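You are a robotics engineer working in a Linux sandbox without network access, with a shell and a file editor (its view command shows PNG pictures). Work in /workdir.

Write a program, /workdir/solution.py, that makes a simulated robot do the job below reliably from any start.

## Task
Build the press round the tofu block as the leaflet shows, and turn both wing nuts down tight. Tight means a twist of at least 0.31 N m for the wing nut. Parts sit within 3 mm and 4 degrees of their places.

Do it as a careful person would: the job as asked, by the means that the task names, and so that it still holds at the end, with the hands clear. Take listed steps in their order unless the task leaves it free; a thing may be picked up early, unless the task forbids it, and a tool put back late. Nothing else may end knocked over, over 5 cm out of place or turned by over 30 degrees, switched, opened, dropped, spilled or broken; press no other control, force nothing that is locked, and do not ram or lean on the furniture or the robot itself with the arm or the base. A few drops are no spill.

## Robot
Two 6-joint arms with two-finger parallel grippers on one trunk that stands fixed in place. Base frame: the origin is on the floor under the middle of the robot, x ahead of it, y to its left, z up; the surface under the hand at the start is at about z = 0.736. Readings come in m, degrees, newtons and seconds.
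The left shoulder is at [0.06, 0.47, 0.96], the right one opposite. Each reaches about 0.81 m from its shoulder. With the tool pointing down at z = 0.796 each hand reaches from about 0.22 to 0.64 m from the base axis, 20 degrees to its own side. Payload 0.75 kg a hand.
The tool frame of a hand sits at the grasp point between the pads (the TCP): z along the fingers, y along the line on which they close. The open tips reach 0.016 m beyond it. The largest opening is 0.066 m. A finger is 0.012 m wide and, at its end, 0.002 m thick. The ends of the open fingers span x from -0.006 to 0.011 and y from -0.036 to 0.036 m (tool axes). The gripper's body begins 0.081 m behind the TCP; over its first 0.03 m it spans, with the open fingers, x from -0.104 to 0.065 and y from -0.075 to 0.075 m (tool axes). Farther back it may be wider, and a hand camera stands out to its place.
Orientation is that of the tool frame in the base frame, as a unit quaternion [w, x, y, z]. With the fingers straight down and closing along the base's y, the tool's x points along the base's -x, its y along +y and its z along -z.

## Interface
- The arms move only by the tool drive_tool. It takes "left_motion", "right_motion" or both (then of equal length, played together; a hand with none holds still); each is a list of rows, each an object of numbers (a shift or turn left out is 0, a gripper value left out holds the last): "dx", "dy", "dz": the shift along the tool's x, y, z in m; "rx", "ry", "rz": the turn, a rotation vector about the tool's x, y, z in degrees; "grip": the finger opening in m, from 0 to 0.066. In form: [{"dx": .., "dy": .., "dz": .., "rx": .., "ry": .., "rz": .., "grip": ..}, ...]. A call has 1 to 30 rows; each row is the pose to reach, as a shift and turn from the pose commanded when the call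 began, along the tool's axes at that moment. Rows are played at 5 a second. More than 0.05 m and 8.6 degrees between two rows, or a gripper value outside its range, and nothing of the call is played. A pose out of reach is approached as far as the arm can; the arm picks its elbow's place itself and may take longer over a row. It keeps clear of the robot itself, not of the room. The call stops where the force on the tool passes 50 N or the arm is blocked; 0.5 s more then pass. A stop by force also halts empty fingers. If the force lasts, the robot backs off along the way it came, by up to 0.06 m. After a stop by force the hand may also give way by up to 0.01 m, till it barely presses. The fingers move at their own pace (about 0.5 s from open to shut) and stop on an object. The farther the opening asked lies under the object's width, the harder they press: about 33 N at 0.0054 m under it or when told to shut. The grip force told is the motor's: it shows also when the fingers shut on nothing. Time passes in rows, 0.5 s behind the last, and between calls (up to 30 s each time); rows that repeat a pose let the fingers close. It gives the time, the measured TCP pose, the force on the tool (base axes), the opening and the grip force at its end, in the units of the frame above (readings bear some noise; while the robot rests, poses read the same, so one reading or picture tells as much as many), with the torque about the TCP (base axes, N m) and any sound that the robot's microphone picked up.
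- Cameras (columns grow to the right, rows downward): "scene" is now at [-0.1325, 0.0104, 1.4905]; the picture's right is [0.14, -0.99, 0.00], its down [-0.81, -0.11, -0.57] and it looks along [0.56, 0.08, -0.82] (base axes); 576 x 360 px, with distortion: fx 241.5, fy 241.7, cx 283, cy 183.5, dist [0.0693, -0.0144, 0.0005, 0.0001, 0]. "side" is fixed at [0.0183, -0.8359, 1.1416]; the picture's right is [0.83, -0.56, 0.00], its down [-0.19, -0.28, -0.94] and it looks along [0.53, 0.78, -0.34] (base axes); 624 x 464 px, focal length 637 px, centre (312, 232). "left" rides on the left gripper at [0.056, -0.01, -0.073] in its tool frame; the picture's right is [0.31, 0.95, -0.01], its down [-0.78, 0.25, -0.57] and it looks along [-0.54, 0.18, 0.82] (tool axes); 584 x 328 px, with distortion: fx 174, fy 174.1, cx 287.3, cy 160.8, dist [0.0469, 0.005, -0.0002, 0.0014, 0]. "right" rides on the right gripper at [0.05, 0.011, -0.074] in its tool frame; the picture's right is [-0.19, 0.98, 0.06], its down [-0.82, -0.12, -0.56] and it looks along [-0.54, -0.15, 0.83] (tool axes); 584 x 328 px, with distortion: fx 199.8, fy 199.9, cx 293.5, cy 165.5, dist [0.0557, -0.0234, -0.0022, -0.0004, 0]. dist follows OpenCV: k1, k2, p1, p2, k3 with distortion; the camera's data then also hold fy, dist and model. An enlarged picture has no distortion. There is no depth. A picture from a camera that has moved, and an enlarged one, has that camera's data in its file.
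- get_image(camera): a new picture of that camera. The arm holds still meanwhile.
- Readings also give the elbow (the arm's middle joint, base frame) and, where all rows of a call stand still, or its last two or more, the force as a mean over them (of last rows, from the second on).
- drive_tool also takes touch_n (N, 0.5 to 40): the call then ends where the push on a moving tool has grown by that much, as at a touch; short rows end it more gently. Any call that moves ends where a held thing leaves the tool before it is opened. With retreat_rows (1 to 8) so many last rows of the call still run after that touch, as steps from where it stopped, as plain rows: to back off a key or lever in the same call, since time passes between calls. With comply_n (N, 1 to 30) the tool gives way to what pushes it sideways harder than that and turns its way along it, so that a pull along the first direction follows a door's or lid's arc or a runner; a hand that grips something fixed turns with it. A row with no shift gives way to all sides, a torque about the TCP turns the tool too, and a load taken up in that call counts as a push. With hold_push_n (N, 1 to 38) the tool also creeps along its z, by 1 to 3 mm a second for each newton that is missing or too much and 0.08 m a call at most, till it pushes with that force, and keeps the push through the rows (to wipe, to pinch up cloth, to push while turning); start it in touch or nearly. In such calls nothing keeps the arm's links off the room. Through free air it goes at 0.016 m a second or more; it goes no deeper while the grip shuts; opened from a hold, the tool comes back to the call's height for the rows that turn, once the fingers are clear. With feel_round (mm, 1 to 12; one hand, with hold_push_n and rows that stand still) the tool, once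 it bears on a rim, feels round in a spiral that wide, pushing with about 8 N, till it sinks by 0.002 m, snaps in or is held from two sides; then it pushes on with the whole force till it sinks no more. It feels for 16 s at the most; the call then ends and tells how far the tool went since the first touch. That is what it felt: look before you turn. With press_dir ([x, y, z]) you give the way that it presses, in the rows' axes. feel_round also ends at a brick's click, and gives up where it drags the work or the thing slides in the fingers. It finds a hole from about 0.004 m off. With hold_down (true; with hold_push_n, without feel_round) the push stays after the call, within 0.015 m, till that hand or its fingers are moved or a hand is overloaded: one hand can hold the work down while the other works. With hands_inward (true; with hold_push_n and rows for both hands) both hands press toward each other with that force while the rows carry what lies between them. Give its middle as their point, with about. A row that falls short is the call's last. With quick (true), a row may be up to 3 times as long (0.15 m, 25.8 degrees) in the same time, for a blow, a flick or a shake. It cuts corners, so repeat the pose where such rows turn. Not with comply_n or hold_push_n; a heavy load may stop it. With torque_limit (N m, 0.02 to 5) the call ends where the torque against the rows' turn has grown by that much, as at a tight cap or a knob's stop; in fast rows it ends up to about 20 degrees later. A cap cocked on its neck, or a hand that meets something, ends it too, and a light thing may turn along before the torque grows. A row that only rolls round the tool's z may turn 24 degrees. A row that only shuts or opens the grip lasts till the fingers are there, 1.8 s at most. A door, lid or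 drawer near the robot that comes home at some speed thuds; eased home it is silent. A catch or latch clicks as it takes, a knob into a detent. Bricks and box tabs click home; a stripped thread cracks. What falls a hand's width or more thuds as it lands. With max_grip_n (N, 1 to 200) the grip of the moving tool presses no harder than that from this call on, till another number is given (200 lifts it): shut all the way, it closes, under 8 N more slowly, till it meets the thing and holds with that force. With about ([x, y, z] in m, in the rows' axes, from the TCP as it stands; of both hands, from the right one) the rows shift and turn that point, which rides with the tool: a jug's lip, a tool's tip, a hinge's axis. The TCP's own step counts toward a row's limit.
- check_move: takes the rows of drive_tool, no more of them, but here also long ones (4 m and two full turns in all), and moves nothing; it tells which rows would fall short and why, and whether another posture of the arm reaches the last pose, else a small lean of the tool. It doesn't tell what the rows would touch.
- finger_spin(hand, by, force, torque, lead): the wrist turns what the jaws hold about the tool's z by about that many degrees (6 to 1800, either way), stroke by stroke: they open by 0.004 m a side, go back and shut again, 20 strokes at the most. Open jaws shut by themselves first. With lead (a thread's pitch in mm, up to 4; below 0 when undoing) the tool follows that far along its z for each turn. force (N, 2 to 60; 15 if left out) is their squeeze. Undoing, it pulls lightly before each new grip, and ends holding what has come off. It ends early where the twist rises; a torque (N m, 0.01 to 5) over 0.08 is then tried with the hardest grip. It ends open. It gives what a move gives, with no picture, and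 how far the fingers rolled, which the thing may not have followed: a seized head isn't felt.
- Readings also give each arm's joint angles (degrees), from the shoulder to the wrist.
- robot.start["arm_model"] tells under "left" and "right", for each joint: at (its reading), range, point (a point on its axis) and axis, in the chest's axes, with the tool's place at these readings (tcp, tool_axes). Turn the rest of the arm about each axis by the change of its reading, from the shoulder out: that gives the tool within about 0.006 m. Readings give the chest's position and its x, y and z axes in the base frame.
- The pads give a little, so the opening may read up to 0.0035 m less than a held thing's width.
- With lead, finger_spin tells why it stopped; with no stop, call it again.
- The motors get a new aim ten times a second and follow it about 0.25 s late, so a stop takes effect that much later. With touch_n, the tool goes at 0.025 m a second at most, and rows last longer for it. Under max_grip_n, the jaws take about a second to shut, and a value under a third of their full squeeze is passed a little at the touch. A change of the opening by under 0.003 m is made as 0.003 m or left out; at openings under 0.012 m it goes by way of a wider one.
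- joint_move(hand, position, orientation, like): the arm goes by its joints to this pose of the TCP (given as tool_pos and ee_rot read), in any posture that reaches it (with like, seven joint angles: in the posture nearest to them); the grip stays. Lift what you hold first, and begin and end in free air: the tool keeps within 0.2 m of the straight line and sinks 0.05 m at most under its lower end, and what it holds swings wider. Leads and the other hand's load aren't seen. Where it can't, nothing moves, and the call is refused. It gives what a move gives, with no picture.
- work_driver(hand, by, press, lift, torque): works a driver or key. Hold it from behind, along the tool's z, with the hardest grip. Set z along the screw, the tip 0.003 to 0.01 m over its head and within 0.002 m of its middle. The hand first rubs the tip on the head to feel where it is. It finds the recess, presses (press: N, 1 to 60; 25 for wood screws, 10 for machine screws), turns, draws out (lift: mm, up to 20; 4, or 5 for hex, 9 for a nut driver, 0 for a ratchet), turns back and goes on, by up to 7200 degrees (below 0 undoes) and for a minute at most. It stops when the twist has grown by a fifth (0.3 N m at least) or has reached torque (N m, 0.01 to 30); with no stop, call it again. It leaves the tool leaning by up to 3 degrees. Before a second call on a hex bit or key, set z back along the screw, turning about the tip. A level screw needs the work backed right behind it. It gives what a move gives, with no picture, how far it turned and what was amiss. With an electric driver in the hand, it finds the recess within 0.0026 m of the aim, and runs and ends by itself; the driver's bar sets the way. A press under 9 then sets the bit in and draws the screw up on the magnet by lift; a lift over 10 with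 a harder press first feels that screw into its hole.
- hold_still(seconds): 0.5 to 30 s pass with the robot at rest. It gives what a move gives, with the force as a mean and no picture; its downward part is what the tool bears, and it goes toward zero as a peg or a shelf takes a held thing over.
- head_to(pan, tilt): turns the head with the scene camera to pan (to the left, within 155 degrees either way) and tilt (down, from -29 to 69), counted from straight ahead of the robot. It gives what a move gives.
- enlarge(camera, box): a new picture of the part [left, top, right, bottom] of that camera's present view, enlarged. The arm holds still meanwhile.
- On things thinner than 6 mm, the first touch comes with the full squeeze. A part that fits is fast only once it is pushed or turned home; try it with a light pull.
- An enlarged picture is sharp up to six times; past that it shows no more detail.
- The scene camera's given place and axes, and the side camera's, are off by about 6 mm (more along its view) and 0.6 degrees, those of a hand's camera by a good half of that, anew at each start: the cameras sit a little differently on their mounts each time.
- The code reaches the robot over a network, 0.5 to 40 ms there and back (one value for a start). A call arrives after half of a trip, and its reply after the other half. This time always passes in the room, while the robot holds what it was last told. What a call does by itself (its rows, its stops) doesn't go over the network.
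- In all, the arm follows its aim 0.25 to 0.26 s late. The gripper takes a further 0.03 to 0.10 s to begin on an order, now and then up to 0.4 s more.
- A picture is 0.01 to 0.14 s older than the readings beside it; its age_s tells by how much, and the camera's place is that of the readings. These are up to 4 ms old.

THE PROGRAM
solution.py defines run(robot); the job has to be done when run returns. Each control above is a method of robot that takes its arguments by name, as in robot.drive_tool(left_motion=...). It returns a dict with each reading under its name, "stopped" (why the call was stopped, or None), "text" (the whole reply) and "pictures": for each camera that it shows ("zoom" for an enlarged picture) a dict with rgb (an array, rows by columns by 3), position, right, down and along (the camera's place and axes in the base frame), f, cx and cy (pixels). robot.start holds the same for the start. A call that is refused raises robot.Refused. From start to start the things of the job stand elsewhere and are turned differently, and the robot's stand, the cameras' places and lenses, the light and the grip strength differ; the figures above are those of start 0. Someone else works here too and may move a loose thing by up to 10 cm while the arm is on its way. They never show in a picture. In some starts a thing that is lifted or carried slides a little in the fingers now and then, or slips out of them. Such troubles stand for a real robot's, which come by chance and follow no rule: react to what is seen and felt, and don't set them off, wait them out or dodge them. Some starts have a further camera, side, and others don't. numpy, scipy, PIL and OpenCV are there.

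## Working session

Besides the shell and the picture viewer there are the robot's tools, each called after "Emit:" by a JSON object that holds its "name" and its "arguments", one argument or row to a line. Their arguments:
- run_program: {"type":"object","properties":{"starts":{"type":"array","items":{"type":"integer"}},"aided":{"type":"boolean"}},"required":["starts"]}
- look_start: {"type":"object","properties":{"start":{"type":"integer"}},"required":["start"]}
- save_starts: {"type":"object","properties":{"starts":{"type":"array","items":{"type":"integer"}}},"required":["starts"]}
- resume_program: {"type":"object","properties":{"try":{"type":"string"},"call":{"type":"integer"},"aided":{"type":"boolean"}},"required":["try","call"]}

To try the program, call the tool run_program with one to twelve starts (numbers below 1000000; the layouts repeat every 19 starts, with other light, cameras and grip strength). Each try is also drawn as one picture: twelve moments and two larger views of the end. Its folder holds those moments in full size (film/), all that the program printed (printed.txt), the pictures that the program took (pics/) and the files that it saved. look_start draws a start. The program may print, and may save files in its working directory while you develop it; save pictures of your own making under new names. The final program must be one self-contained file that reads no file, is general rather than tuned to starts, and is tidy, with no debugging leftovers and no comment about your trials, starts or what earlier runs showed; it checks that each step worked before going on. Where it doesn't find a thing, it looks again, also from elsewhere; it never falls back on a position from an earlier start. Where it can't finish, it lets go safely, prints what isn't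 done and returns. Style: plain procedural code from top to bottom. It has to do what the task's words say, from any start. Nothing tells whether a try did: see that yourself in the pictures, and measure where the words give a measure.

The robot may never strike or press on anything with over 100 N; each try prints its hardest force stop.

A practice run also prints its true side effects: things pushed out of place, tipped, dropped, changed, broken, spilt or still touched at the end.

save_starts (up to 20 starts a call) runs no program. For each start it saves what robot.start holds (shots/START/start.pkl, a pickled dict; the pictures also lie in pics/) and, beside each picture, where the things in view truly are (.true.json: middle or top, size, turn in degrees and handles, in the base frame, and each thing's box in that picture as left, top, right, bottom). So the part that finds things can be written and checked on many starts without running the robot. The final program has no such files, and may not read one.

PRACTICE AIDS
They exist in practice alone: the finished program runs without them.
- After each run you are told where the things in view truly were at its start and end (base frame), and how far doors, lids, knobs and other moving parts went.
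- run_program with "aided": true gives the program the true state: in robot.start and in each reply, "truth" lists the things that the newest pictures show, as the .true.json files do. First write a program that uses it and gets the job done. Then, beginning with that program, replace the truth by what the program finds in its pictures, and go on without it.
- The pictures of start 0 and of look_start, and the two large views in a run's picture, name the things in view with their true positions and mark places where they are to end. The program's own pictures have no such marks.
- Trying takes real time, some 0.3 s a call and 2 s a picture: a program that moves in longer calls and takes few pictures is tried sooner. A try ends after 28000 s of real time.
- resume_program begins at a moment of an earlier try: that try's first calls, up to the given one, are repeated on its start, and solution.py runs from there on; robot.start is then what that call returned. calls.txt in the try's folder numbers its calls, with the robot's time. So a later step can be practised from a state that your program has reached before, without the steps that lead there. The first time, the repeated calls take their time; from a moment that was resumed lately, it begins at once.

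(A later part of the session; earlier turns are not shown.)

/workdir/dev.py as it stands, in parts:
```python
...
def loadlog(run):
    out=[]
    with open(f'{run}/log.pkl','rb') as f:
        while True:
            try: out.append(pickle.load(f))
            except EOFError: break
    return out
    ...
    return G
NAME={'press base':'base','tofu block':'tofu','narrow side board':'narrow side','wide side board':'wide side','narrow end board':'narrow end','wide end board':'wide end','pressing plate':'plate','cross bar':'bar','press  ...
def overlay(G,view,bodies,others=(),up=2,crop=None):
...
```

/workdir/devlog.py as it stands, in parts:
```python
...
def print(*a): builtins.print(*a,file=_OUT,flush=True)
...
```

```bash
cd /workdir && cat x3.py; ls runs | tail -8; grep -h -A14 'PRESS\|^X' runs/036_start96/out.txt | head -50
```

```text
T0=time.time()
def zs(cell):
    T=cell['robot'].get_image(camera='scene')['truth']; z=lambda t:(t['foot_top_z'][0]+t['foot_top_z'][1]+t['centre'][2])/3*1e3
    s=cell['size']*1e3; z0=[z(t) for t in T if t['name']=='press base'][0]-69*s
    v=[press_view(cell)]; P=press_parts(cell); old=[p['pose'] for p in P]
    fit(v,P,[freedom(P,P[0]['pose'][:3,3],[MM,MM,0,0,0,DEG])]+[freedom([p],p['pose'][:3,3],[0,0,2*MM,0,0,0]) for p in P[1:]],[])
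    o=' own '+' '.join('%.2f'%((p['pose']-b)[2,3]/MM) for p,b in zip(P[1:],old[1:])); set_poses(P,old)
    return ' '.join('%.1f'%(z(t)-z0-m*s) for n,m in (('tofu block',46),('pressing plate',83),('cross bar',109)) for t in T if t['name']==n)+o
def run(robot):
    import traceback
    global straighten,covered,frame_parts
    for k in ('narrow side','wide end','wide side','narrow end'): del STEPS[k]
    STEPS['plate']=(STEPS['plate'][0],0,()); straighten=inspect; covered=lambda c,p:False; frame_parts=lambda c:[]
    for k in ('narrow side board','wide end board','wide side board','narrow end board'): del KIND[k]
    try:
        cell=begin(robot); bad=0; R=cell['robot']
        while steps_left(cell)[0]!='collar':
            try: do_step(cell,steps_left(cell)[0],0); save(cell)
            except Failed as e:
                print('Trouble',e); bad+=1; recover(cell)
                if bad>3: raise
        inspect(cell); arm=cell['arms'][1]; arm['grip']=0.0; bar=parts_of(cell,'bar')[0]
        goal=level_pose(bar['pose'][:3,3]+Z*(BAR*cell['size']+FINGERTIP[2]),110*DEG)@turn(Y*np.pi)
        travel(cell,arm,joints_for(arm,shift(Z*0.03)@goal)); line_up(cell,arm,shift(Z*0.007)@goal,[FINGERTIP],1.5*MM)
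        print('Z air',zs(cell)); sink(cell,arm,goal,[FINGERTIP],1*MM); print('Z near',zs(cell))
        for f in (3,8,15,30,30):
            r=R.drive_tool(right_motion=[{}]*15,hold_push_n=f,hold_down=True)
            print('Z',f,r['right_tool_pos'],r['right_contact_force'],zs(cell))
        R.drive_tool(right_motion=[{'dz':-0.01*k} for k in range(1,8)]); print('Z off',zs(cell)); R.hold_still(seconds=10); print('Z later',zs(cell))
    except Exception as e: print(traceback.format_exc()); say('EXC',repr(e)[:200])
    say('real %.0f'%(time.time()-T0))
035_start139
035_start140
035_start141
035_start96
036_start133
036_start135
036_start141
036_start96
```

```bash
cd /workdir && for s in 96 133 135 141; do echo $s; grep -h '^Z' runs/036_start$s/out.txt | cut -c1-150; done; for s in 133 140; do grep -h 'WIND' runs/035_start$s/out.txt | cut -c1-520; done
```

```text
96
Z air -0.1 -0.1 0.0 own -0.00 -0.01 0.05
Z near -0.1 -0.1 0.0 own 0.01 -0.04 0.01
Z 3 [0.3461, -0.0447, 0.8897] [0.6, -0.4, 1.0] -1.1 -2.5 -2.3 own -0.05 -2.29 -1.68
Z 8 [0.3464, -0.0442, 0.8845] [0.0, -1.1, 9.3] -3.8 -7.5 -7.6 own -0.04 -7.18 0.84
Z 15 [0.3461, -0.0442, 0.8807] [-1.6, -3.1, 15.2] -5.4 -11.1 -11.3 own -0.18 -0.25 -0.82
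Z 30 [0.3465, -0.0443, 0.8718] [-6.2, -8.0, 31.3] -10.1 -20.1 -20.0 own -0.40 1.63 -0.66
Z 30 [0.3467, -0.0443, 0.8703] [-4.9, -7.2, 31.0] -10.4 -21.1 -21.6 own -0.39 0.41 -1.96
Z off -7.1 -14.1 -14.3 own -0.35 4.65 2.26
Z later -7.1 -13.8 -14.0 own -0.36 4.85 2.46
133
Z air 0.0 -0.1 0.1 own 0.10 0.06 0.19
Z near 0.0 -0.1 0.1 own 0.09 0.06 0.17
Z 3 [0.3534, -0.0433, 0.8722] [-0.8, -1.6, 1.9] -1.3 -2.4 -2.2 own 0.01 -2.32 -2.32
Z 8 [0.3539, -0.0427, 0.8671] [-1.6, -2.1, 9.2] -3.6 -7.4 -7.2 own -0.09 -6.72 -6.08
Z 15 [0.3551, -0.0424, 0.8619] [-1.5, -3.8, 16.1] -6.3 -12.4 -12.6 own 0.08 1.93 -1.91
Z 30 [0.3552, -0.0424, 0.8522] [-7.8, -13.4, 31.8] -11.3 -22.4 -22.2 own -0.29 -1.16 -1.91
Z 30 [0.3557, -0.0415, 0.8505] [-6.3, -11.7, 31.8] -12.0 -23.8 -23.6 own -0.30 -2.60 -3.32
Z off -9.3 -18.1 -17.9 own -0.11 -1.37 -1.81
Z later -9.0 -17.8 -17.9 own -0.08 -1.13 -1.60
135
Z air 0.1 0.2 0.2 own 0.13 0.16 0.28
Z near -0.2 -0.5 -0.5 own 0.11 -0.24 -0.21
Z 3 [0.3508, -0.0375, 0.8592] [-1.9, -2.5, 4.9] -2.2 -4.1 -4.2 own -0.09 -3.21 -3.27
Z 8 [0.3509, -0.0368, 0.8565] [-1.2, 0.0, 8.2] -3.2 -6.8 -6.8 own -0.25 -5.78 -5.82
Z 15 [0.3512, -0.0367, 0.8542] [-2.7, -5.4, 15.2] -4.5 -9.1 -9.2 own -0.60 3.81 1.64
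Z 30 [0.3515, -0.0364, 0.8457] [-8.8, -14.4, 31.7] -8.5 -17.5 -17.5 own -1.09 -4.36 0.10
Z 30 [0.3518, -0.0361, 0.8445] [-8.5, -12.9, 32.4] -9.2 -18.8 -18.8 own -1.18 -5.64 -1.18
Z off -6.2 -12.5 -12.5 own -0.73 -1.11 3.22
Z later -6.2 -12.5 -12.2 own -0.69 -0.90 3.38
141
Z air -0.0 0.0 0.0 own 0.14 0.15 0.16
Z near -0.0 0.0 0.0 own 0.15 0.13 0.15
Z 3 [0.3543, -0.0314, 0.8614] [-0.7, -0.8, 0.3] -1.0 -3.0 -3.0 own -0.07 -2.68 -2.57
Z 8 [0.3555, -0.0308, 0.8574] [-0.6, -1.5, 9.5] -3.0 -7.0 -7.0 own 0.26 -5.48 -5.17
Z 15 [0.3556, -0.0306, 0.855] [-2.6, -4.0, 15.5] -4.7 -9.0 -9.0 own -0.13 1.84 -1.84
Z 30 [0.356, -0.0305, 0.8476] [-9.1, -14.5, 31.9] -8.0 -16.3 -16.3 own -0.67 4.36 1.80
Z 30 [0.3561, -0.0304, 0.8471] [-9.5, -15.7, 31.2] -8.3 -17.0 -17.0 own -0.62 3.89 1.27
Z off -5.0 -10.0 -10.0 own -0.16 -0.10 -1.63
Z later -5.0 -10.0 -10.0 own -0.14 0.11 -1.22
   WIND right t2322 -4.6:0.05 -2.7:0.09 -0.7:0.11 1.2:0.07 3.0:0.11 4.8:0.12 6.8:0.10 8.7:0.11 10.2:0.11 12.4:0.08 13.9:0.14 16.5:0.06 18.2:0.06 19.8:0.13 21.6:0.13 23.0:0.12 24.9:0.12 27.0:0.08 28.5:0.10 30.4:0.15 32.4:0.11 34.2:0.12 36.2:0.14 38.1:0.12 39.7:0.13 41.4:0.13 43.1:0.15 45.0:0.09
   WIND left t2346 -5.4:0.06 -3.2:0.08 -1.7:0.10 0.5:0.11 1.0:0.72 1.5:0.74 1.6:0.85 2.3:0.72 2.5:0.81 2.6:1.05
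   WIND right t2398 -5.2:0.11 -3.2:0.07 -1.9:0.05 0.7:0.10 2.3:0.12 4.4:0.15 5.7:0.20 7.5:0.21 9.1:0.15 10.6:0.19 12.3:0.21 13.9:0.20 15.3:0.15 17.3:0.25 18.6:0.23 20.2:0.24 21.4:0.22 23.2:0.27 24.4:0.25 26.2:0.35 27.3:0.28 28.6:0.32 29.7:0.36 31.2:0.37 32.3:0.40 33.3:0.38 34.5:0.44 35.6:0.44 36.6:0.44 37.6:0.46 38.5:0.49 39.3:0.48 40.1:0.48 41.2:0.54 41.9:0.55 42.7:0.54 43.5:0.54 44.0:0.53
   WIND right t2436 -5.8:0.07 -3.7:0.02 -1.8:0.04 -0.0:0.14 1.2:0.41 2.0:0.59 2.9:0.62 3.2:0.66 3.6:0.64 4.4:0.66 4.8:0.61 5.1:0.63 6.1:0.68 6.4:0.67 6.8:0.68 7.2:0.64 8.2:0.71 8.5:0.72 8.9:0.68 9.4:0.74 9.8:0.70 10.5:0.71 10.8:0.68 11.3:0.79 11.9:0.78 12.4:0.79 12.7:0.66 13.2:0.78 13.7:0.81 14.2:0.83 14.6:0.81 15.1:0.83 15.5:0.78 16.0:0.79 16.4:0.82 16.8:0.91
   WIND left t2449 -5.4:0.03 -3.2:0.04 -0.9:0.05 0.1:0.41 0.2:0.94
   WIND right t2471 -5.0:0.11 -3.2:0.12 -1.5:0.13 0.1:0.19 1.2:0.35 1.5:0.82 2.4:0.91
   WIND right t2224 -5.5:0.04 -3.4:0.07 -1.4:0.12 0.3:0.13 1.7:0.25 3.1:0.26 4.5:0.28 6.0:0.33 7.8:0.02 9.6:0.06 11.8:0.04 13.6:0.08 15.7:0.03 17.4:0.03 19.8:0.08 21.5:0.07 23.4:0.04 25.4:0.07 27.4:0.05 29.0:0.10 31.2:0.04 33.1:0.08 34.9:0.03 37.0:0.06 38.8:0.08 40.9:0.06 43.0:0.08 44.8:0.06
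   WIND left t2253 -5.3:0.03 -3.5:0.10 -1.4:0.10 0.3:0.06 2.1:0.09 4.4:0.05 6.0:0.10 8.6:0.07 10.2:0.09 12.3:0.08 13.9:0.05 15.7:0.08 17.7:0.09 19.5:0.06 21.5:0.08 23.3:0.07 25.6:0.11 27.3:0.07 29.6:0.10 31.0:0.08 32.8:0.10 34.9:0.09 36.2:0.35 36.6:0.90
   WIND right t2284 -5.5:0.05 -3.5:0.03 -1.6:0.07 0.3:0.11 1.5:0.67 1.7:0.50 2.6:0.45 2.9:0.80 3.3:0.81 3.6:0.88
   WIND left t2311 -5.7:0.03 -3.6:0.04 -1.6:0.09 0.3:0.12 1.6:0.32 2.4:0.56 3.0:0.61 3.8:0.61 3.9:0.75 4.2:0.75 4.9:0.75 5.3:0.64 5.9:0.89
   WIND right t2335 -5.4:0.06 -3.7:0.07 -1.7:0.05 0.2:0.13 1.3:0.54 1.8:0.78 2.0:0.66 2.6:0.68 3.1:0.76 3.3:0.77 3.6:0.95
```

```bash
cd /workdir && export PYTHONPATH=$PYTHONPATH:/workdir; cat > fz.py <<'E'
# fz.py glob : final true offsets (base axes) of tofu, plate, bar + nut heights
import sys,re,numpy as np,pickle,glob
from dev import loadlog
for run in sorted(glob.glob('runs/'+sys.argv[1])):
    try:
        LL=loadlog(run); size=pickle.load(open(glob.glob(run+'/cell*')[0],'rb'))['size']*1e3
        z=lambda t:(t['foot_top_z'][0]+t['foot_top_z'][1]+t['centre'][2])/3*1e3
        T=[r['truth'] for n,k,r in LL if n=='get_image' and k.get('camera')=='scene' and r.get('truth')][-1]
        b=[t for t in T if t['name']=='press base'][0]; z0=z(b)-69*size; o=[]
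        for name,mid in (('tofu block',46),('pressing plate',83),('cross bar',109),('wing nut',137.9)):
            for t in T:
                if t['name']==name:
                    d=(np.array(t['centre'][:2])-b['centre'][:2])*1e3
                    o.append(('%s(%2.0f %2.0f %4.1f)'%(name[0],d[1],-d[0],z(t)-z0-mid*size)) if mid<120 else '%4.1f'%(z(t)-z0-mid*size))
        print(run[5:].replace('_start','/').ljust(8),*o)
    except Exception as e: print(run,repr(e)[:40])
E
python fz.py '03[0-5]*' | head -70; python fz.py '02[78]*'
```

```text
030/0    t( 0  1 -0.3) p( 1  1 -0.4) c( 2 -0 -0.3) -0.1 -0.1
030/1    t( 2 -0 -1.2) p( 3  2 -2.1) c( 1 -1 -2.2) -2.1 -2.1
030/23   t( 0 -0 -0.8) p( 2 -0 -1.7) c( 1 -0 -2.1) -1.6 -1.9
030/57   t( 1 -0 -0.3) p( 2 -0 -0.4) c( 1  1 -0.2)  0.0  0.0
030/58   t( 3 -0 -1.2) p( 2 -2 -2.1) c( 1 -0 -1.8) -1.9 -1.9
030/59   t( 0 -0  0.1) p( 0 -1  0.2) c(-1 -0  0.2)  5.4 -124.9
030/6    t(-1 -0 -0.1) p(-239 -287 -65.9) c(245 -348 -99.8) -127.6 -127.6
030/60   t(-1 -2 -0.0) p( 1 -3 -0.1) c( 1 -0 -0.2) -0.2 -0.2
030/61   t(-1 -1 -0.1) p(-2 -2 -0.1) c( 0 -1 -0.6) -0.4 -0.4
030/62   t( 0 -0 -0.7) p( 1  1 -1.2) c( 1 -0 -1.5) -1.3 -1.7
030/64   t(-2 -1  0.1) p(-2 -1  0.2) c(-2  1 -0.1) -0.3  0.0
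030/65   t( 0 -0 -0.0) p( 0 -1  0.0) c( 1 -0  0.1)  0.2  0.2
031/76   t( 0 -1  0.0) p( 2 -1 -0.1) c( 1 -0  0.1)  5.7  5.4
031/79   t( 0  1  0.0) p( 1 -0 -0.1) c( 2  1 -0.2)  8.1  8.1
031/82   t( 0 -0 -0.1) p( 0 -0  0.1) c(-1 -1  0.1)  7.3  7.3
031/83   t( 0 -1  0.2) p( 0 -2  0.2) c( 0 -1 -0.1)  7.9  7.9
031/84   t( 0  1 -0.0) p( 0  1  0.0) c( 0 -0  0.1)  6.2  6.2
032/1    t(-1 -0 -1.2) p(-1 -2 -2.1) c( 0 -1 -1.9) -2.1 -2.1
032/58   t( 1 -0 -0.2) p( 3 -2 -0.1) c( 2 -0 -0.1)  0.1  0.1
032/59   t( 0 -1 -0.2) p( 0 -1 -0.1) c( 1  1 -0.1)  0.1  0.1
032/6    t( 1 -1 -0.1) p( 0  1  0.0) c(-1 -0  0.1)  0.3  0.3
032/60   t(-1 -2 -0.0) p( 0 -2 -0.1) c( 0 -0 -0.1) -0.2 -0.2
032/61   t( 1  1 -0.1) p( 0 -0 -0.1) c( 0 -0 -0.5) -0.4 -0.4
032/76   t( 2  1 -0.3) p( 2  1 -0.4) c( 2  1 -0.2) -0.0 -0.0
032/77   t( 0 -1 -0.1) p(-1 -2 -0.2) c(-1 -0 -0.3) -0.3 -0.3
032/78   t( 1 -1 -0.2) p( 2 -2 -0.1) c( 1 -1 -0.2) -0.0 -0.0
032/81   t(-1 -1  0.3) p( 0 -1  0.2) c( 1 -0  0.2)  0.3  0.3
032/83   t( 0 -2  0.2) p( 2 -0  0.1) c( 1  1 -0.2) -0.5 -0.5
032/84   t( 1 -0 -0.0) p( 1 -0  0.0) c( 1  1  0.1)  0.2  0.2
033/100  t(-1 -1  0.3) p( 1 -1  0.2) c( 1  1  0.2)  0.3  0.3
033/102  t( 0  1  0.2) p( 0 -1  0.2) c( 1  1 -0.1) -0.4 -0.4
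033/103  t( 1  2 -0.0) p( 1  1  0.0) c(-1 -0  0.1)  0.2  0.2
033/58   t( 2 -1 -0.2) p( 1 -1 -0.1) c(-1 -0 -0.1)  0.1  0.1
033/77   t( 2 -0 -0.1) p( 0 -0 -0.2) c( 1  1 -0.3) -0.3 -0.3
033/83   t(-1 -0  0.2) p(-3  1  0.1) c(-1 -1 -0.2) -0.1 -0.1
033/98   t( 0 -0 -0.0) p(-2 -0 -0.1) c(-2 -0 -0.1) -0.1 -0.1
033/99   t(-1  1 -0.1) p( 2 -1 -0.1) c( 0 -0 -0.5) -0.4 -0.4
034/101  t( 0 -1 -0.7) p(-2 -0 -0.9) c(-1 -0 -0.9)  0.3 -2.0
034/102  t(-2 -0 -0.8) p(-1  2 -1.8) c( 1  1 -1.8) -2.1 -2.4
034/117  t( 0 -0 -0.1) p(-1 -0 -0.0) c( 1  1 -0.1) -0.1 -0.1
034/118  t( 0 -0 -0.8) p( 1 -0 -1.7) c( 0 -0 -1.1)  0.5 -2.8
034/119  t(-1 -0  0.2) p(-1 -0  0.2) c( 1 -0  0.3)  0.4  0.4
034/122  t(-1 -1  0.0) p( 0 -0 -0.0) c(-1  1 -0.0)  0.1  0.1
034/58   t(-2  1 -1.2) p(-2 -1 -2.1) c(-2 -1 -1.5)  0.0 -3.0
034/95   t(-1  2 -1.0) p(-2 -1 -1.4) c(-2 -0 -0.9) -2.3  0.7
034/96   t( 0  1 -0.8) p(-1 -0 -1.5) c(-1 -0 -2.0) -1.9 -1.3
034/97   t(-1 -0 -0.2) p(-1  1 -0.1) c( 0  1  0.2)  1.1 -0.6
035/102  t( 1 -2 -0.2) p(-1 -1 -0.5) c(-1 -0 -0.8) -0.7 -0.7
035/118  t( 0  2 -0.1) p( 0  1 -0.1) c( 0  1 -0.4) -0.2 -0.2
035/133  t( 0 -1 -1.3) p( 0 -0 -2.4) c( 1  1 -2.2) -2.4 -2.0
035/134  t( 0 -0 -1.1) p(-1 -1 -2.1) c(-1 -0 -1.9) -2.2 -1.5
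035/135  t( 0  1 -0.2) p( 0 -0 -0.1) c( 0 -1 -0.2) -0.0 -0.0
035/136  t(-2  1 -0.1) p(-1 -0 -0.0) c(-1 -0 -0.0) -0.0 -0.0
035/137  t( 1  2 -0.1) p( 0 -0 -0.1) c( 1  1 -0.5) -0.3 -0.3
035/138  t( 0 -0  0.3) p(-3  1  0.2) c(230 -324 -100.8) -129.0 -129.0
035/139  t( 0 -0 -0.1) p( 0 -0 -1.0) c( 2  1 -0.9) -0.7 -0.7
035/140  t( 0 -0  0.1) p(-1 -0  0.2) c(-2 -0 -0.1)  0.0  0.0
035/141  t(-1 -0 -0.0) p(-2  1  0.0) c(-1  1  0.0)  0.1  0.1
035/96   t(-1 -0 -1.1) p(-2 -0 -2.2) c(-1 -1 -2.0) -2.2 -1.9
027/19   t(-2 -0 -0.3) p(-1 -1 -0.4) c(-1 -1 -0.2) -0.0 -0.0
027/20   t(-67 -237 -24.2) p(-254 -300 -71.4) c(193 -375 -107.8) -137.9 -137.9
027/21   t(-1 -0 -0.2) p( 0 -1 -0.1) c(-2  1 -0.1) -0.3  0.1
027/22   t(-1 -2 -1.0) p(-12 -0 -2.1) c(-1  1 -1.8) -1.8 -1.8
027/23   t(-1 -0  0.2) p( 0 -0  0.3) c(-1 -1  0.2)  6.8 -134.9
027/24   t(-2 -0  0.3) p(-3 -0  0.2) c(-1 -1  0.2)  0.3  0.3
027/25   t(-1 -2 -0.1) p( 3 -2  0.1) c( 1 -1  0.2)  0.5  0.5
027/27   t( 0 -4 -0.0) p(-1 -3  0.0) c(-1 -1  0.1)  6.2  6.2
028/19   t( 1  1 -0.3) p( 2  2 -0.4) c( 1  1 -0.2)  0.0  0.0
028/20   t( 1 -0 -0.2) p( 2 -1 -0.1) c(-41 -0 23.2) -138.0 -138.0
028/21   t( 0 -0 -0.2) p(-1  2 -0.1) c(-1  2 -0.2)  0.0  0.0
028/22   t( 1 -2 -0.0) p(-3 -5 -0.1) c(-1 -2 -0.1) -0.1 -0.1
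028/24   t( 0 -1  0.2) p( 1  1  0.2) c( 1  1  0.2)  0.4  0.4
028/27   t( 0 -1 -0.0) p( 1  2  0.0) c( 0 -0  0.1)  0.2  0.2
028/38   t( 0 -0 -0.3) p( 2  1 -0.4) c( 2  1 -0.2)  0.1  0.1
028/39   t(-1 -1 -1.1) p(-2 -2 -2.1) c(-1 -2 -2.2) -2.1 -2.1
028/40   t( 0  4 -0.2) p(-1  1 -0.1) c( 1  1 -0.1)  0.2  0.2
028/43   t( 0 -0  0.3) p( 1 -1  0.2) c( 0  1  0.2)  0.3  0.3
028/45   t( 0  1  0.1) p(-1  1  0.2) c(-2 -1 -0.1) -0.3 -0.3
028/46   t( 0 -1 -0.0) p( 0  1  0.0) c(-1 -0  0.0)  0.1  0.1
```

```bash
cd /workdir; cat src/g_look.py
```

```text
# ---------------------------------------------------------------- looking

PART_COUNTS = {"tofu": 1, "wide side": 2, "plate": 1, "narrow side": 2, "bar": 1, "wide end": 2, "narrow end": 2,
               "collar": 2, "nut": 2}
REVERSIBLE = ("tofu", "wide side", "wide end", "bar", "collar")
UPPER_ARM_SHAPE, FOREARM_SHAPE = box_shape((-35, -45, 0), (95, 45, 335)), box_shape((-32, -35, -310), (32, 35, 25))


def hand_body(arm, margin=1.5 * MM):
    return dict(shape=gripper_shape(arm["opening"], arm["mount"][:3, 3]), pose=hand_pose(arm), margin=margin)


def finger_body(arm):
    body = hand_body(arm, 0.8 * MM)
    body["shape"]["solids"] = body["shape"]["solids"][:4]
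    return body


def arm_bodies(cell):
    bodies = []
    for arm in cell["arms"]:
        frames = twist(arm["error"][WHOLE], MIDDLE) @ arm_frames(arm, arm["joints"])
        bodies += [hand_body(arm, 3 * MM), dict(shape=UPPER_ARM_SHAPE, pose=frames[1]),
                   dict(shape=FOREARM_SHAPE, pose=frames[3])]
    return bodies


def enlarged(cell, name, pose, points):
    """An enlarged picture in which that camera, at that pose, shows these points."""
    picture = cell["robot"].start["pictures"][name]
    whole = np.array(picture["rgb"].shape[1::-1])
    pixels = project(dict(pose=pose, f=picture["f"], centre=(picture["cx"], picture["cy"])), points)[0]
    size = whole * np.clip((np.ptp(pixels, axis=0) / whole).max(), 1 / 6, 0.98)
    corner = np.clip((pixels.min(0) + pixels.max(0) - size) / 2, 0, whole - size)
    return cell["robot"].enlarge(camera=name, box=np.r_[corner, corner + size].astype(int).tolist())["pictures"]["zoom"]


def scene_view(cell, points):
    pose = cell["scene"]["pose"]
    return make_view(enlarged(cell, "scene", pose, points), cell["scene"]["grey"], pose, arm_bodies(cell), cell["parts"])


def hand_view(cell, arm, points=None):
    side, pose = arm["side"], hand_pose(arm) @ arm["mount"]
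    if points is None:
        picture = cell["robot"].get_image(camera=side)["pictures"][side]
    else:
        picture = enlarged(cell, side, pose, points)
    return dict(make_view(picture, arm["grey"], pose, [finger_body(arm)], cell["parts"]), joints=arm["joints"])


def table_views(cell):
    return [scene_view(cell, box_corners((NEAR, y - 0.3, TABLE), (FAR, y + 0.3, TABLE + 0.03))) for y in (-0.3, 0, 0.3)]


def fit_hand(arm, own_views, other_views, bodies, freedoms, others=()):
    """A fit in which the hand may be elsewhere than thought. Gives the tool's pose and the doubt about it."""
    joints = own_views[0]["joints"]
    tool = dict(pose=true_pose(arm, joints))
    riders = [tool] + [body for body in bodies if body is arm["held"]]
    for view in own_views:
        view["pose"], view["hiding"][0]["pose"] = tool["pose"] @ arm["mount"], tool["pose"]
        riders += [view, view["hiding"][0]]
    effects = error_effects(arm, joints)
    free = freedom(riders, tool["pose"][:3, 3], effects @ arm["doubt"] @ effects.T)
    fit(own_views + other_views, bodies, [free] + freedoms, others)
    return tool["pose"], free["doubt"]


def resize(cell, size):
    cell.update(size=size, shapes=part_shapes(size))
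    for part in cell["parts"]:
        part["shape"] = cell["shapes"][part["kind"]]


def find_base(cell, views):
    """Finds the base; how far off it seems tells the size of all the parts."""
    eye = cell["scene"]["pose"][:3, 3]
    found = []
    for size in np.arange(0.93, 1.14, 0.05) * MM:
        for base in search(views[1:2], part_shapes(size)["base"], 0, [], 1):
            fit(views, [base], [freedom([base], base["pose"][:3, 3], [0.02, 0.01, 0.02, 0, 0, DEG])])
            factor = (eye[2] - TABLE) / (eye[2] - base["pose"][2, 3])
            base["pose"][:3, 3] = eye + (base["pose"][:3, 3] - eye) * factor
            found.append(dict(base, kind="base", size=size * factor))
    cell["base"] = max(found, key=lambda base: base["match"], default=dict(match=0))
    if cell["base"]["match"] < 0.7:
        raise Failed("the base was not found")
    cell["parts"] = [cell["base"]]
    resize(cell, cell["base"]["size"])


def missing_kinds(cell):
    return [kind for kind, count in PART_COUNTS.items() for _ in range(count - len(parts_of(cell, kind)))]


def standing_height(kind):
    return DISH_FLOOR * MM if kind == "tofu" else 0


def find_standing_parts(cell, views):
    for kind in missing_kinds(cell):
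        found = search(views, cell["shapes"][kind], standing_height(kind), cell["parts"], 6)
        if found and found[0]["match"] > 0.86:
            cell["parts"].append(dict(found[0], kind=kind))
        if not found or found[0]["match"] < 0.9: print('  search', kind, [('%.2f' % f['match'], (f['pose'][:3, 3] / MM).round()) for f in found[:2]])


def find_dish(cell):
    """Finds the dish under the tofu, and its size, unless it shows better where it was."""
    tofu, known = parts_of(cell, "tofu")[0], parts_of(cell, "dish")
    cell["parts"] = [part for part in cell["parts"] if not among(part, known)]
    view = scene_view(cell, centre_of(tofu) + ring_ways(8) * 0.11)
    pose = level_pose(np.r_[centre_of(tofu)[:2], TABLE], yaw_of(tofu["pose"]))
    dishes = [dict(kind="dish", shape=finished(dish_shape(), size * MM), pose=pose) for size in np.arange(0.93, 1.13, 0.02)]
    for dish in dishes:
        fit([view], [dish], [sliding(dish, 8 * MM, 5 * DEG)], cell["parts"])
    print('  dish', [round(d['match'], 2) for d in known + dishes])
    cell["parts"].append(max(known + dishes, key=lambda dish: dish["match"]))
    cell["parts"][-1].update({"home": dish["home"] for dish in known if "home" in dish})


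def parts_of(cell, kind):
    return [part for part in cell["parts"] if part["kind"] == kind]


def forget_part(cell, part):
    cell["parts"] = [other for other in cell["parts"] if other is not part]


def press_parts(cell):
    return [cell["base"]] + cell["built"]


def frame_parts(cell):
    """The boards and the plate, which can slide on the base together."""
    return cell["built"][1:10]


def loose_parts(cell):
    return [part for part in cell["parts"] if not among(part, press_parts(cell))]


def covered(cell, part):
    """Whether this is the tofu under the plate, of which too little shows to measure it."""
    return part["kind"] == "tofu" and not free_places(cell, "plate")


def lookout_joints(arm):
    """High poses from which a hand's camera sees its side of the table."""
    side = np.sign(arm["shoulder"][1])
    poses = []
    for x, y, tilt, aside, spin in ((0.42, 0.33, 0, 0, -130), (0.58, 0.33, 15, 15, -60), (0.52, 0.18, 20, -20, 0),
                                    (0.42, 0.08, 25, 15, 70), (0.36, 0.17, 0, -10, 140)):
        bearing = np.arctan2(side * y - arm["shoulder"][1], x - arm["shoulder"][0])
        poses.append(level_pose((x, side * y, TABLE + 0.21), bearing) @ turn(np.r_[aside, -tilt, 0] * DEG)
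                     @ turn(Y * np.pi) @ turn(-Z * side * spin * DEG))
    return joints_for(arm, np.array(poses))


def relearn(arm, sightings, stretch):
    forget_error(arm, slice(None))
    forget_error(arm, STRETCH, stretch)
    for view, free in sightings:
        tool = view["pose"] @ inverse(arm["mount"])
        learn_error(arm, view["joints"], tool, free["doubt"])
        forget_error(arm, LOCAL)


def calibrate(cell, scene_views):
    """Finds where the cameras truly sit, how the arms err, and how large the parts truly are."""
    parts, sightings = cell["parts"], []
    for arm in cell["arms"]:
        views = []
        for joints in lookout_joints(arm):
            follow(cell, [(arm, [joints])], 0.045)
            views.append(hand_view(cell, arm))
        park(cell)
        on_tool = [dict(view, pose=arm["mount"], hiding=[]) for view in views]
        fit(on_tool, [dict(finger_body(arm), pose=np.eye(4), margin=0)],
            [freedom(on_tool, arm["mount"][:3, 3], [3 * MM] * 3 + [0.25 * DEG] * 3)])
        arm["mount"] = on_tool[0]["pose"]
        good = []
        for least, view in itertools.product((0.7, 0.55, 0.45), views):
            if not among(view, good):
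                tool, doubt = fit_hand(arm, [view], [], parts, [])
                if view["match"] > least:
                    learn_error(arm, view["joints"], tool, doubt)
                    forget_error(arm, LOCAL, 4)
                    good.append(view)
        if len(good) < 3:
            raise Failed(f"the {arm['side']} hand's camera did not find the parts")
        sightings.append([(view, freedom([view] + view["hiding"], view["hiding"][0]["pose"][:3, 3],
                                         [2 * MM] * 3 + [0.5 * DEG] * 3)) for view in good])
    head = freedom(scene_views + [cell["scene"]], cell["base"]["pose"][:3, 3], [2 * MM] * 3 + [0.6 * DEG] * 3)
    fit(scene_views + [view for own in sightings for view, _ in own], parts,
        [head] + [free for own in sightings for _, free in own] + [sliding(part, 2 * MM, 2 * DEG) for part in parts[1:]],
        rounds=4, guess=False)
    for arm, own in zip(cell["arms"], sightings):
        relearn(arm, own, 1)
    factor = 1 / (1 + np.mean([arm["error"][STRETCH] for arm in cell["arms"]]))
    for thing in parts + scene_views + [cell["scene"]] + [view for own in sightings for view, _ in own]:
        thing["pose"] = stretched(thing["pose"], factor)
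    resize(cell, cell["size"] * factor)
    for arm, own in zip(cell["arms"], sightings):
        relearn(arm, own, 0.2)


def survey(cell, pan):
    """Finds the parts and gets to know the robot's errors, with the head turned so many degrees to the left."""
    robot = cell["robot"]
    for arm in cell["arms"]:
        forget_error(arm, slice(None))
        take_command(cell, arm)
    follow(cell, [(arm, [parked_joints(arm)]) for arm in cell["arms"]], 0.045)
    robot.head_to(pan=pan, tilt=50)
    picture = robot.get_image(camera="scene")["pictures"]["scene"]
    cell.update(parts=[], scene=dict(pose=camera_pose(picture), grey=table_grey(picture)))
    views = table_views(cell)
    find_base(cell, views)
    find_standing_parts(cell, views)
    calibrate(cell, views)
    robot_frame = twist(np.mean([arm["error"][WHOLE] for arm in cell["arms"]], 0), MIDDLE)
    cell["front"] = carry_points(robot_frame, (0.225, 0, TABLE)) * [1, 1, 0] + Z * TABLE
    cell["fixtures"] = [dict(shape=box_shape((-400, -700, 0), corner), pose=shift(cell["front"]))
                        for corner in ((5, 700, 15), (-44, 700, 140))]
    review(cell)


def set_poses(bodies, poses):
    for body, pose in zip(bodies, poses):
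        body["pose"] = pose


def wider_and_wider(members):
    """Yields how widely to search. A long part is also tried farther along, since its long edges suit anywhere."""
    yield from (1, 4)
    for slide in (-0.035, 0.035) * int(members[0]["shape"]["span"] > 0.04):
        motion = shift(slide * members[0]["pose"][:3, 0])
        set_poses(members, [motion @ member["pose"] for member in members])
        yield 4


def look(cell, arm, target, spread, axes=np.eye(3), about=None):
    """Fits the hand, the target and the parts round it to new pictures. Tells whether the target was there.

    spread is how far the target is likely to have shifted and turned, along these axes and about that point.
    """
    middle, base = centre_of(target), cell["base"]
    radius = max(target["shape"]["span"] + 0.03, 0.06)
    frame = middle + ring_ways(8) * radius
    own = [hand_view(cell, arm)] + ([hand_view(cell, arm, middle + ring_ways(8) * 0.045)] if radius < 0.07 else [])
    scene = scene_view(cell, np.r_[frame + Z * 0.02, frame - Z * 0.06])
    near = [part for part in cell["parts"] if length(centre_of(part) - middle) < 0.15 + part["shape"]["span"]]
    press, before = press_parts(cell), [part["pose"] for part in cell["parts"]]
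    best, members = dict(match=0.62, poses=before), press if target is base else [target]
    for factor in wider_and_wider(members):
        freedoms = [sliding(part, 0.5 * MM, 0.4 * DEG) for part in near
                    if not (among(part, [target, base]) or covered(cell, part))]
        if target is not base:
            freedoms += [freedom(group, base["pose"][:3, 3], share * np.r_[1.5 * MM, 1.5 * MM, 0, 0, 0, 0.6 * DEG])
                         for group, share in ((press, factor), (frame_parts(cell), 0.5)) if group]
        freedoms.append(freedom(members, middle if about is None else about, factor * np.array(spread), axes))
        hand = fit_hand(arm, own, [scene], near, freedoms, [part for part in cell["parts"] if not among(part, near)])
        if target["seen"] > 12 and target["match"] > best["match"] + (0.05 if factor == 1 else 0.03 + 5 / target["seen"]):
            best = dict(match=target["match"], hand=hand, poses=[
                part["pose"] if part["match"] > 0.6 or among(part, press) else pose
                for part, pose in zip(cell["parts"], before)])
        set_poses(cell["parts"], before)
        if best["match"] > 0.88:
            break
    set_poses(cell["parts"], best["poses"])
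    target["match"] = best["match"]
    if "hand" in best:
        learn_error(arm, arm["joints"], *best["hand"])
    return "hand" in best


def refit(cell, views, members, far, angle):
    """Fits parts that slide together, widening the search where needed. Tells whether the first of them was there."""
    lead, before = members[0], [part["pose"] for part in members]
    best = dict(match=0.7, poses=before)
    for factor in wider_and_wider(members):
        fit(views, members, [freedom(members, lead["pose"][:3, 3], factor * np.r_[far, far, 0, 0, 0, angle])],
            [part for part in cell["parts"] if not among(part, members)])
        if lead["match"] > best["match"] + 0.05 or lead["seen"] < 8:
            best = dict(match=lead["match"], poses=[part["pose"] for part in members])
        set_poses(members, before)
        if best["match"] > 0.9:
            break
    set_poses(members, best["poses"])
    lead["match"] = best["match"]
    return best["poses"] is not before


def refit_press(cell, views):
    """Fits the press as a whole and, if that suits it badly, base and frame apart. Tells whether it was there."""
    if refit(cell, views, press_parts(cell), 2 * MM, 1.5 * DEG) and cell["base"]["match"] > 0.85:
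        return True
    print('  BASE APART', cell["base"]["match"])
    if frame_parts(cell):
        refit(cell, views, frame_parts(cell)[::-1], 2 * MM, 1.5 * DEG)
    return refit(cell, views, [cell["base"]], 2 * MM, 1.5 * DEG)


def find_press_again(cell, views):
    base, press = cell["base"], press_parts(cell)
    for found in search(views, base["shape"], 0, loose_parts(cell), 4):
        motion = turned_like(found["pose"], base["pose"]) @ inverse(base["pose"])
        set_poses(press, [motion @ part["pose"] for part in press])
        if refit_press(cell, views):
            return
    raise Failed("the base was not found")


def viewpoints(cell, arm, spot, count):
    """Joints for poses, well apart, in which the hand points at the spot from some way off and has a free view."""
    poses = pinch_poses(spot, *combinations(range(0, 360, 30), (20, 38, 55), [0], (0, 90, 180, 270))) @ shift(-Z * 0.2)
    hidden = first_hits(spot, (poses @ arm["mount"])[:, :3, 3], cell["parts"])[0] < 1
    costs = hand_costs(arm, poses, OPEN, obstacles(cell), 0.03) + 2 * poses[:, 2, 2] + 5 * hidden
    costs[poses[:, 0, 3] - HAND * poses[:, 0, 2] < 0.2] = np.inf
    chosen = []
    while len(chosen) < count and np.isfinite(costs.min()):
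        chosen.append(poses[costs.argmin()])
        costs += 6 * ramp(np.linalg.norm((poses - chosen[-1])[:, :3, 3], axis=1), 0.2, 0)
    return [joints_for(arm, pose) for pose in chosen]


def views_round(cell, arm, spot, radius, count):
    """Views of all within the radius of that spot, by the hand's camera from so many sides."""
    park(cell, arm)
    arm["grip"], views = OPEN, []
    for joints in viewpoints(cell, arm, spot, count):
        travel(cell, arm, joints)
        view = hand_view(cell, arm)
        tool, doubt = fit_hand(arm, [view], [], cell["parts"], [])
        if view["match"] > 0.7:
            learn_error(arm, arm["joints"], tool, doubt)
        views.append(hand_view(cell, arm, spot + ring_ways(8) * radius))
    return views


def sweep_views(cell, arm):
    """Views by the hand's camera that cover its side of the table."""
    side = np.sign(arm["shoulder"][1])
    return [view for x, y in ((0.52, 0.06), (0.62, 0.35), (0.38, 0.48), (0.34, 0.2))
            for view in views_round(cell, arm, np.r_[x, side * y, TABLE + 0.01], 0.25, 1)]


def with_changes(cell, view):
    return dict(view, changed=changed_pixels(view, cell["press view"])) if "press view" in cell else view


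def likely_spots(cell, shape, views, checked):
    """Up to three new points on the table where the views seem to show this shape, standing or lying.

    Far ones count less, since the leaflet there has pictures of the parts.
    """
    guesses = [guess for view in views for roll in (0, 90 * DEG)
               for guess in level_guesses(view, shape, 0, roll, cell["parts"])]
    spots = []
    for _, pose in sorted(guesses, key=lambda guess: 0.4 * ramp(guess[1][0, 3], 0.74, 0.79) - guess[0]):
        spot = centre_of(dict(shape=shape, pose=pose))
        if all(length(spot - other) > 0.7 * shape["span"] + 0.015 for other in spots + checked):
            spots.append(spot)
    return spots[:3]


def plainest_pose(kind, shape, pose):
    """Of the poses that look alike, the most upright one; a collar's x is level."""
    if kind in REVERSIBLE and pose[2, 2] < 0:
        pose = pose @ turn(X * np.pi, Z * shape["top"] / 2)
    if kind == "collar":
        pose = pose @ turn(Z * np.arctan2(-pose[2, 0], pose[2, 1]))
    standing = level_pose(np.r_[centre_of(dict(shape=shape, pose=pose))[:2], TABLE], yaw_of(pose))
    return standing if abs(carry_points(standing - pose, shape["corners"])).max() < 2 * MM else pose


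def find_near(cell, kind, spot):
    """Looks at that spot from several sides for a part that may lie anyhow. Tells whether it was there."""
    shape, known = cell["shapes"][kind], cell["parts"]
    radius = shape["span"] + 0.05
    park(cell)
    views = [with_changes(cell, scene_view(cell, spot + ring_ways(8) * radius))]
    views += views_round(cell, cell["arms"][int(spot[1] < 0)], spot, radius, 3)
    found = tumbled_search(views, shape, spot, known) + search(views, shape, standing_height(kind), known, 3)
    for part in sorted(found, key=lambda part: -part["merit"]):
        print('  near', kind, '%.2f/%d' % (part["match"], part["seen"]), (centre_of(part) - Z * TABLE) / MM, Rotation.from_matrix(part["pose"][:3, :3]).as_euler('ZYX') / DEG) if part["merit"] == max(p["merit"] for p in found) else None
        if part["match"] > 0.75 and part["seen"] > 30 and gaps(shape, [part["pose"]], known)[0] > -4 * MM:
            cell["parts"].append(dict(part, kind=kind, pose=plainest_pose(kind, shape, part["pose"])))
            return True
    return False


def find_lost(cell, kind):
    """Looks for a part with the head's camera, and then with each hand's."""
    checked = []
    for arm in [None] + cell["arms"]:
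        park(cell)
        views = sweep_views(cell, arm) if arm else [with_changes(cell, view) for view in table_views(cell)]
        spots = likely_spots(cell, cell["shapes"][kind], views, checked)
        if any(find_near(cell, kind, spot) for spot in spots):
            break
        checked += spots
    park(cell)


def review(cell):
    """Looks over the table with the arms away, and finds again whatever is not where it was thought to be."""
    park(cell)
    views, press = table_views(cell), press_parts(cell)
    if not refit_press(cell, views):
        find_press_again(cell, views)
    loose = loose_parts(cell)
    before = [part["pose"] for part in loose]
    cell["parts"] = press + [part for part in loose_parts(cell)
                             if refit(cell, views, [part], 3 * MM, 3 * DEG) or part["kind"] == "dish"]
    print('  review', *['%s %.2f %s%s' % (p['kind'], p['match'], (difference(b, p['pose']) / U6)[[0, 1, 5]], '' if among(p, cell['parts']) else ' LOST') for p, b in zip(loose, before) if p['match'] < .88 or length(difference(b, p['pose'])[:3]) > 1.5 * MM])
    dish_known = parts_of(cell, "tofu") and parts_of(cell, "dish")
    for kind in missing_kinds(cell):
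        find_lost(cell, kind)
    if parts_of(cell, "tofu") and not dish_known:
        find_dish(cell)
```

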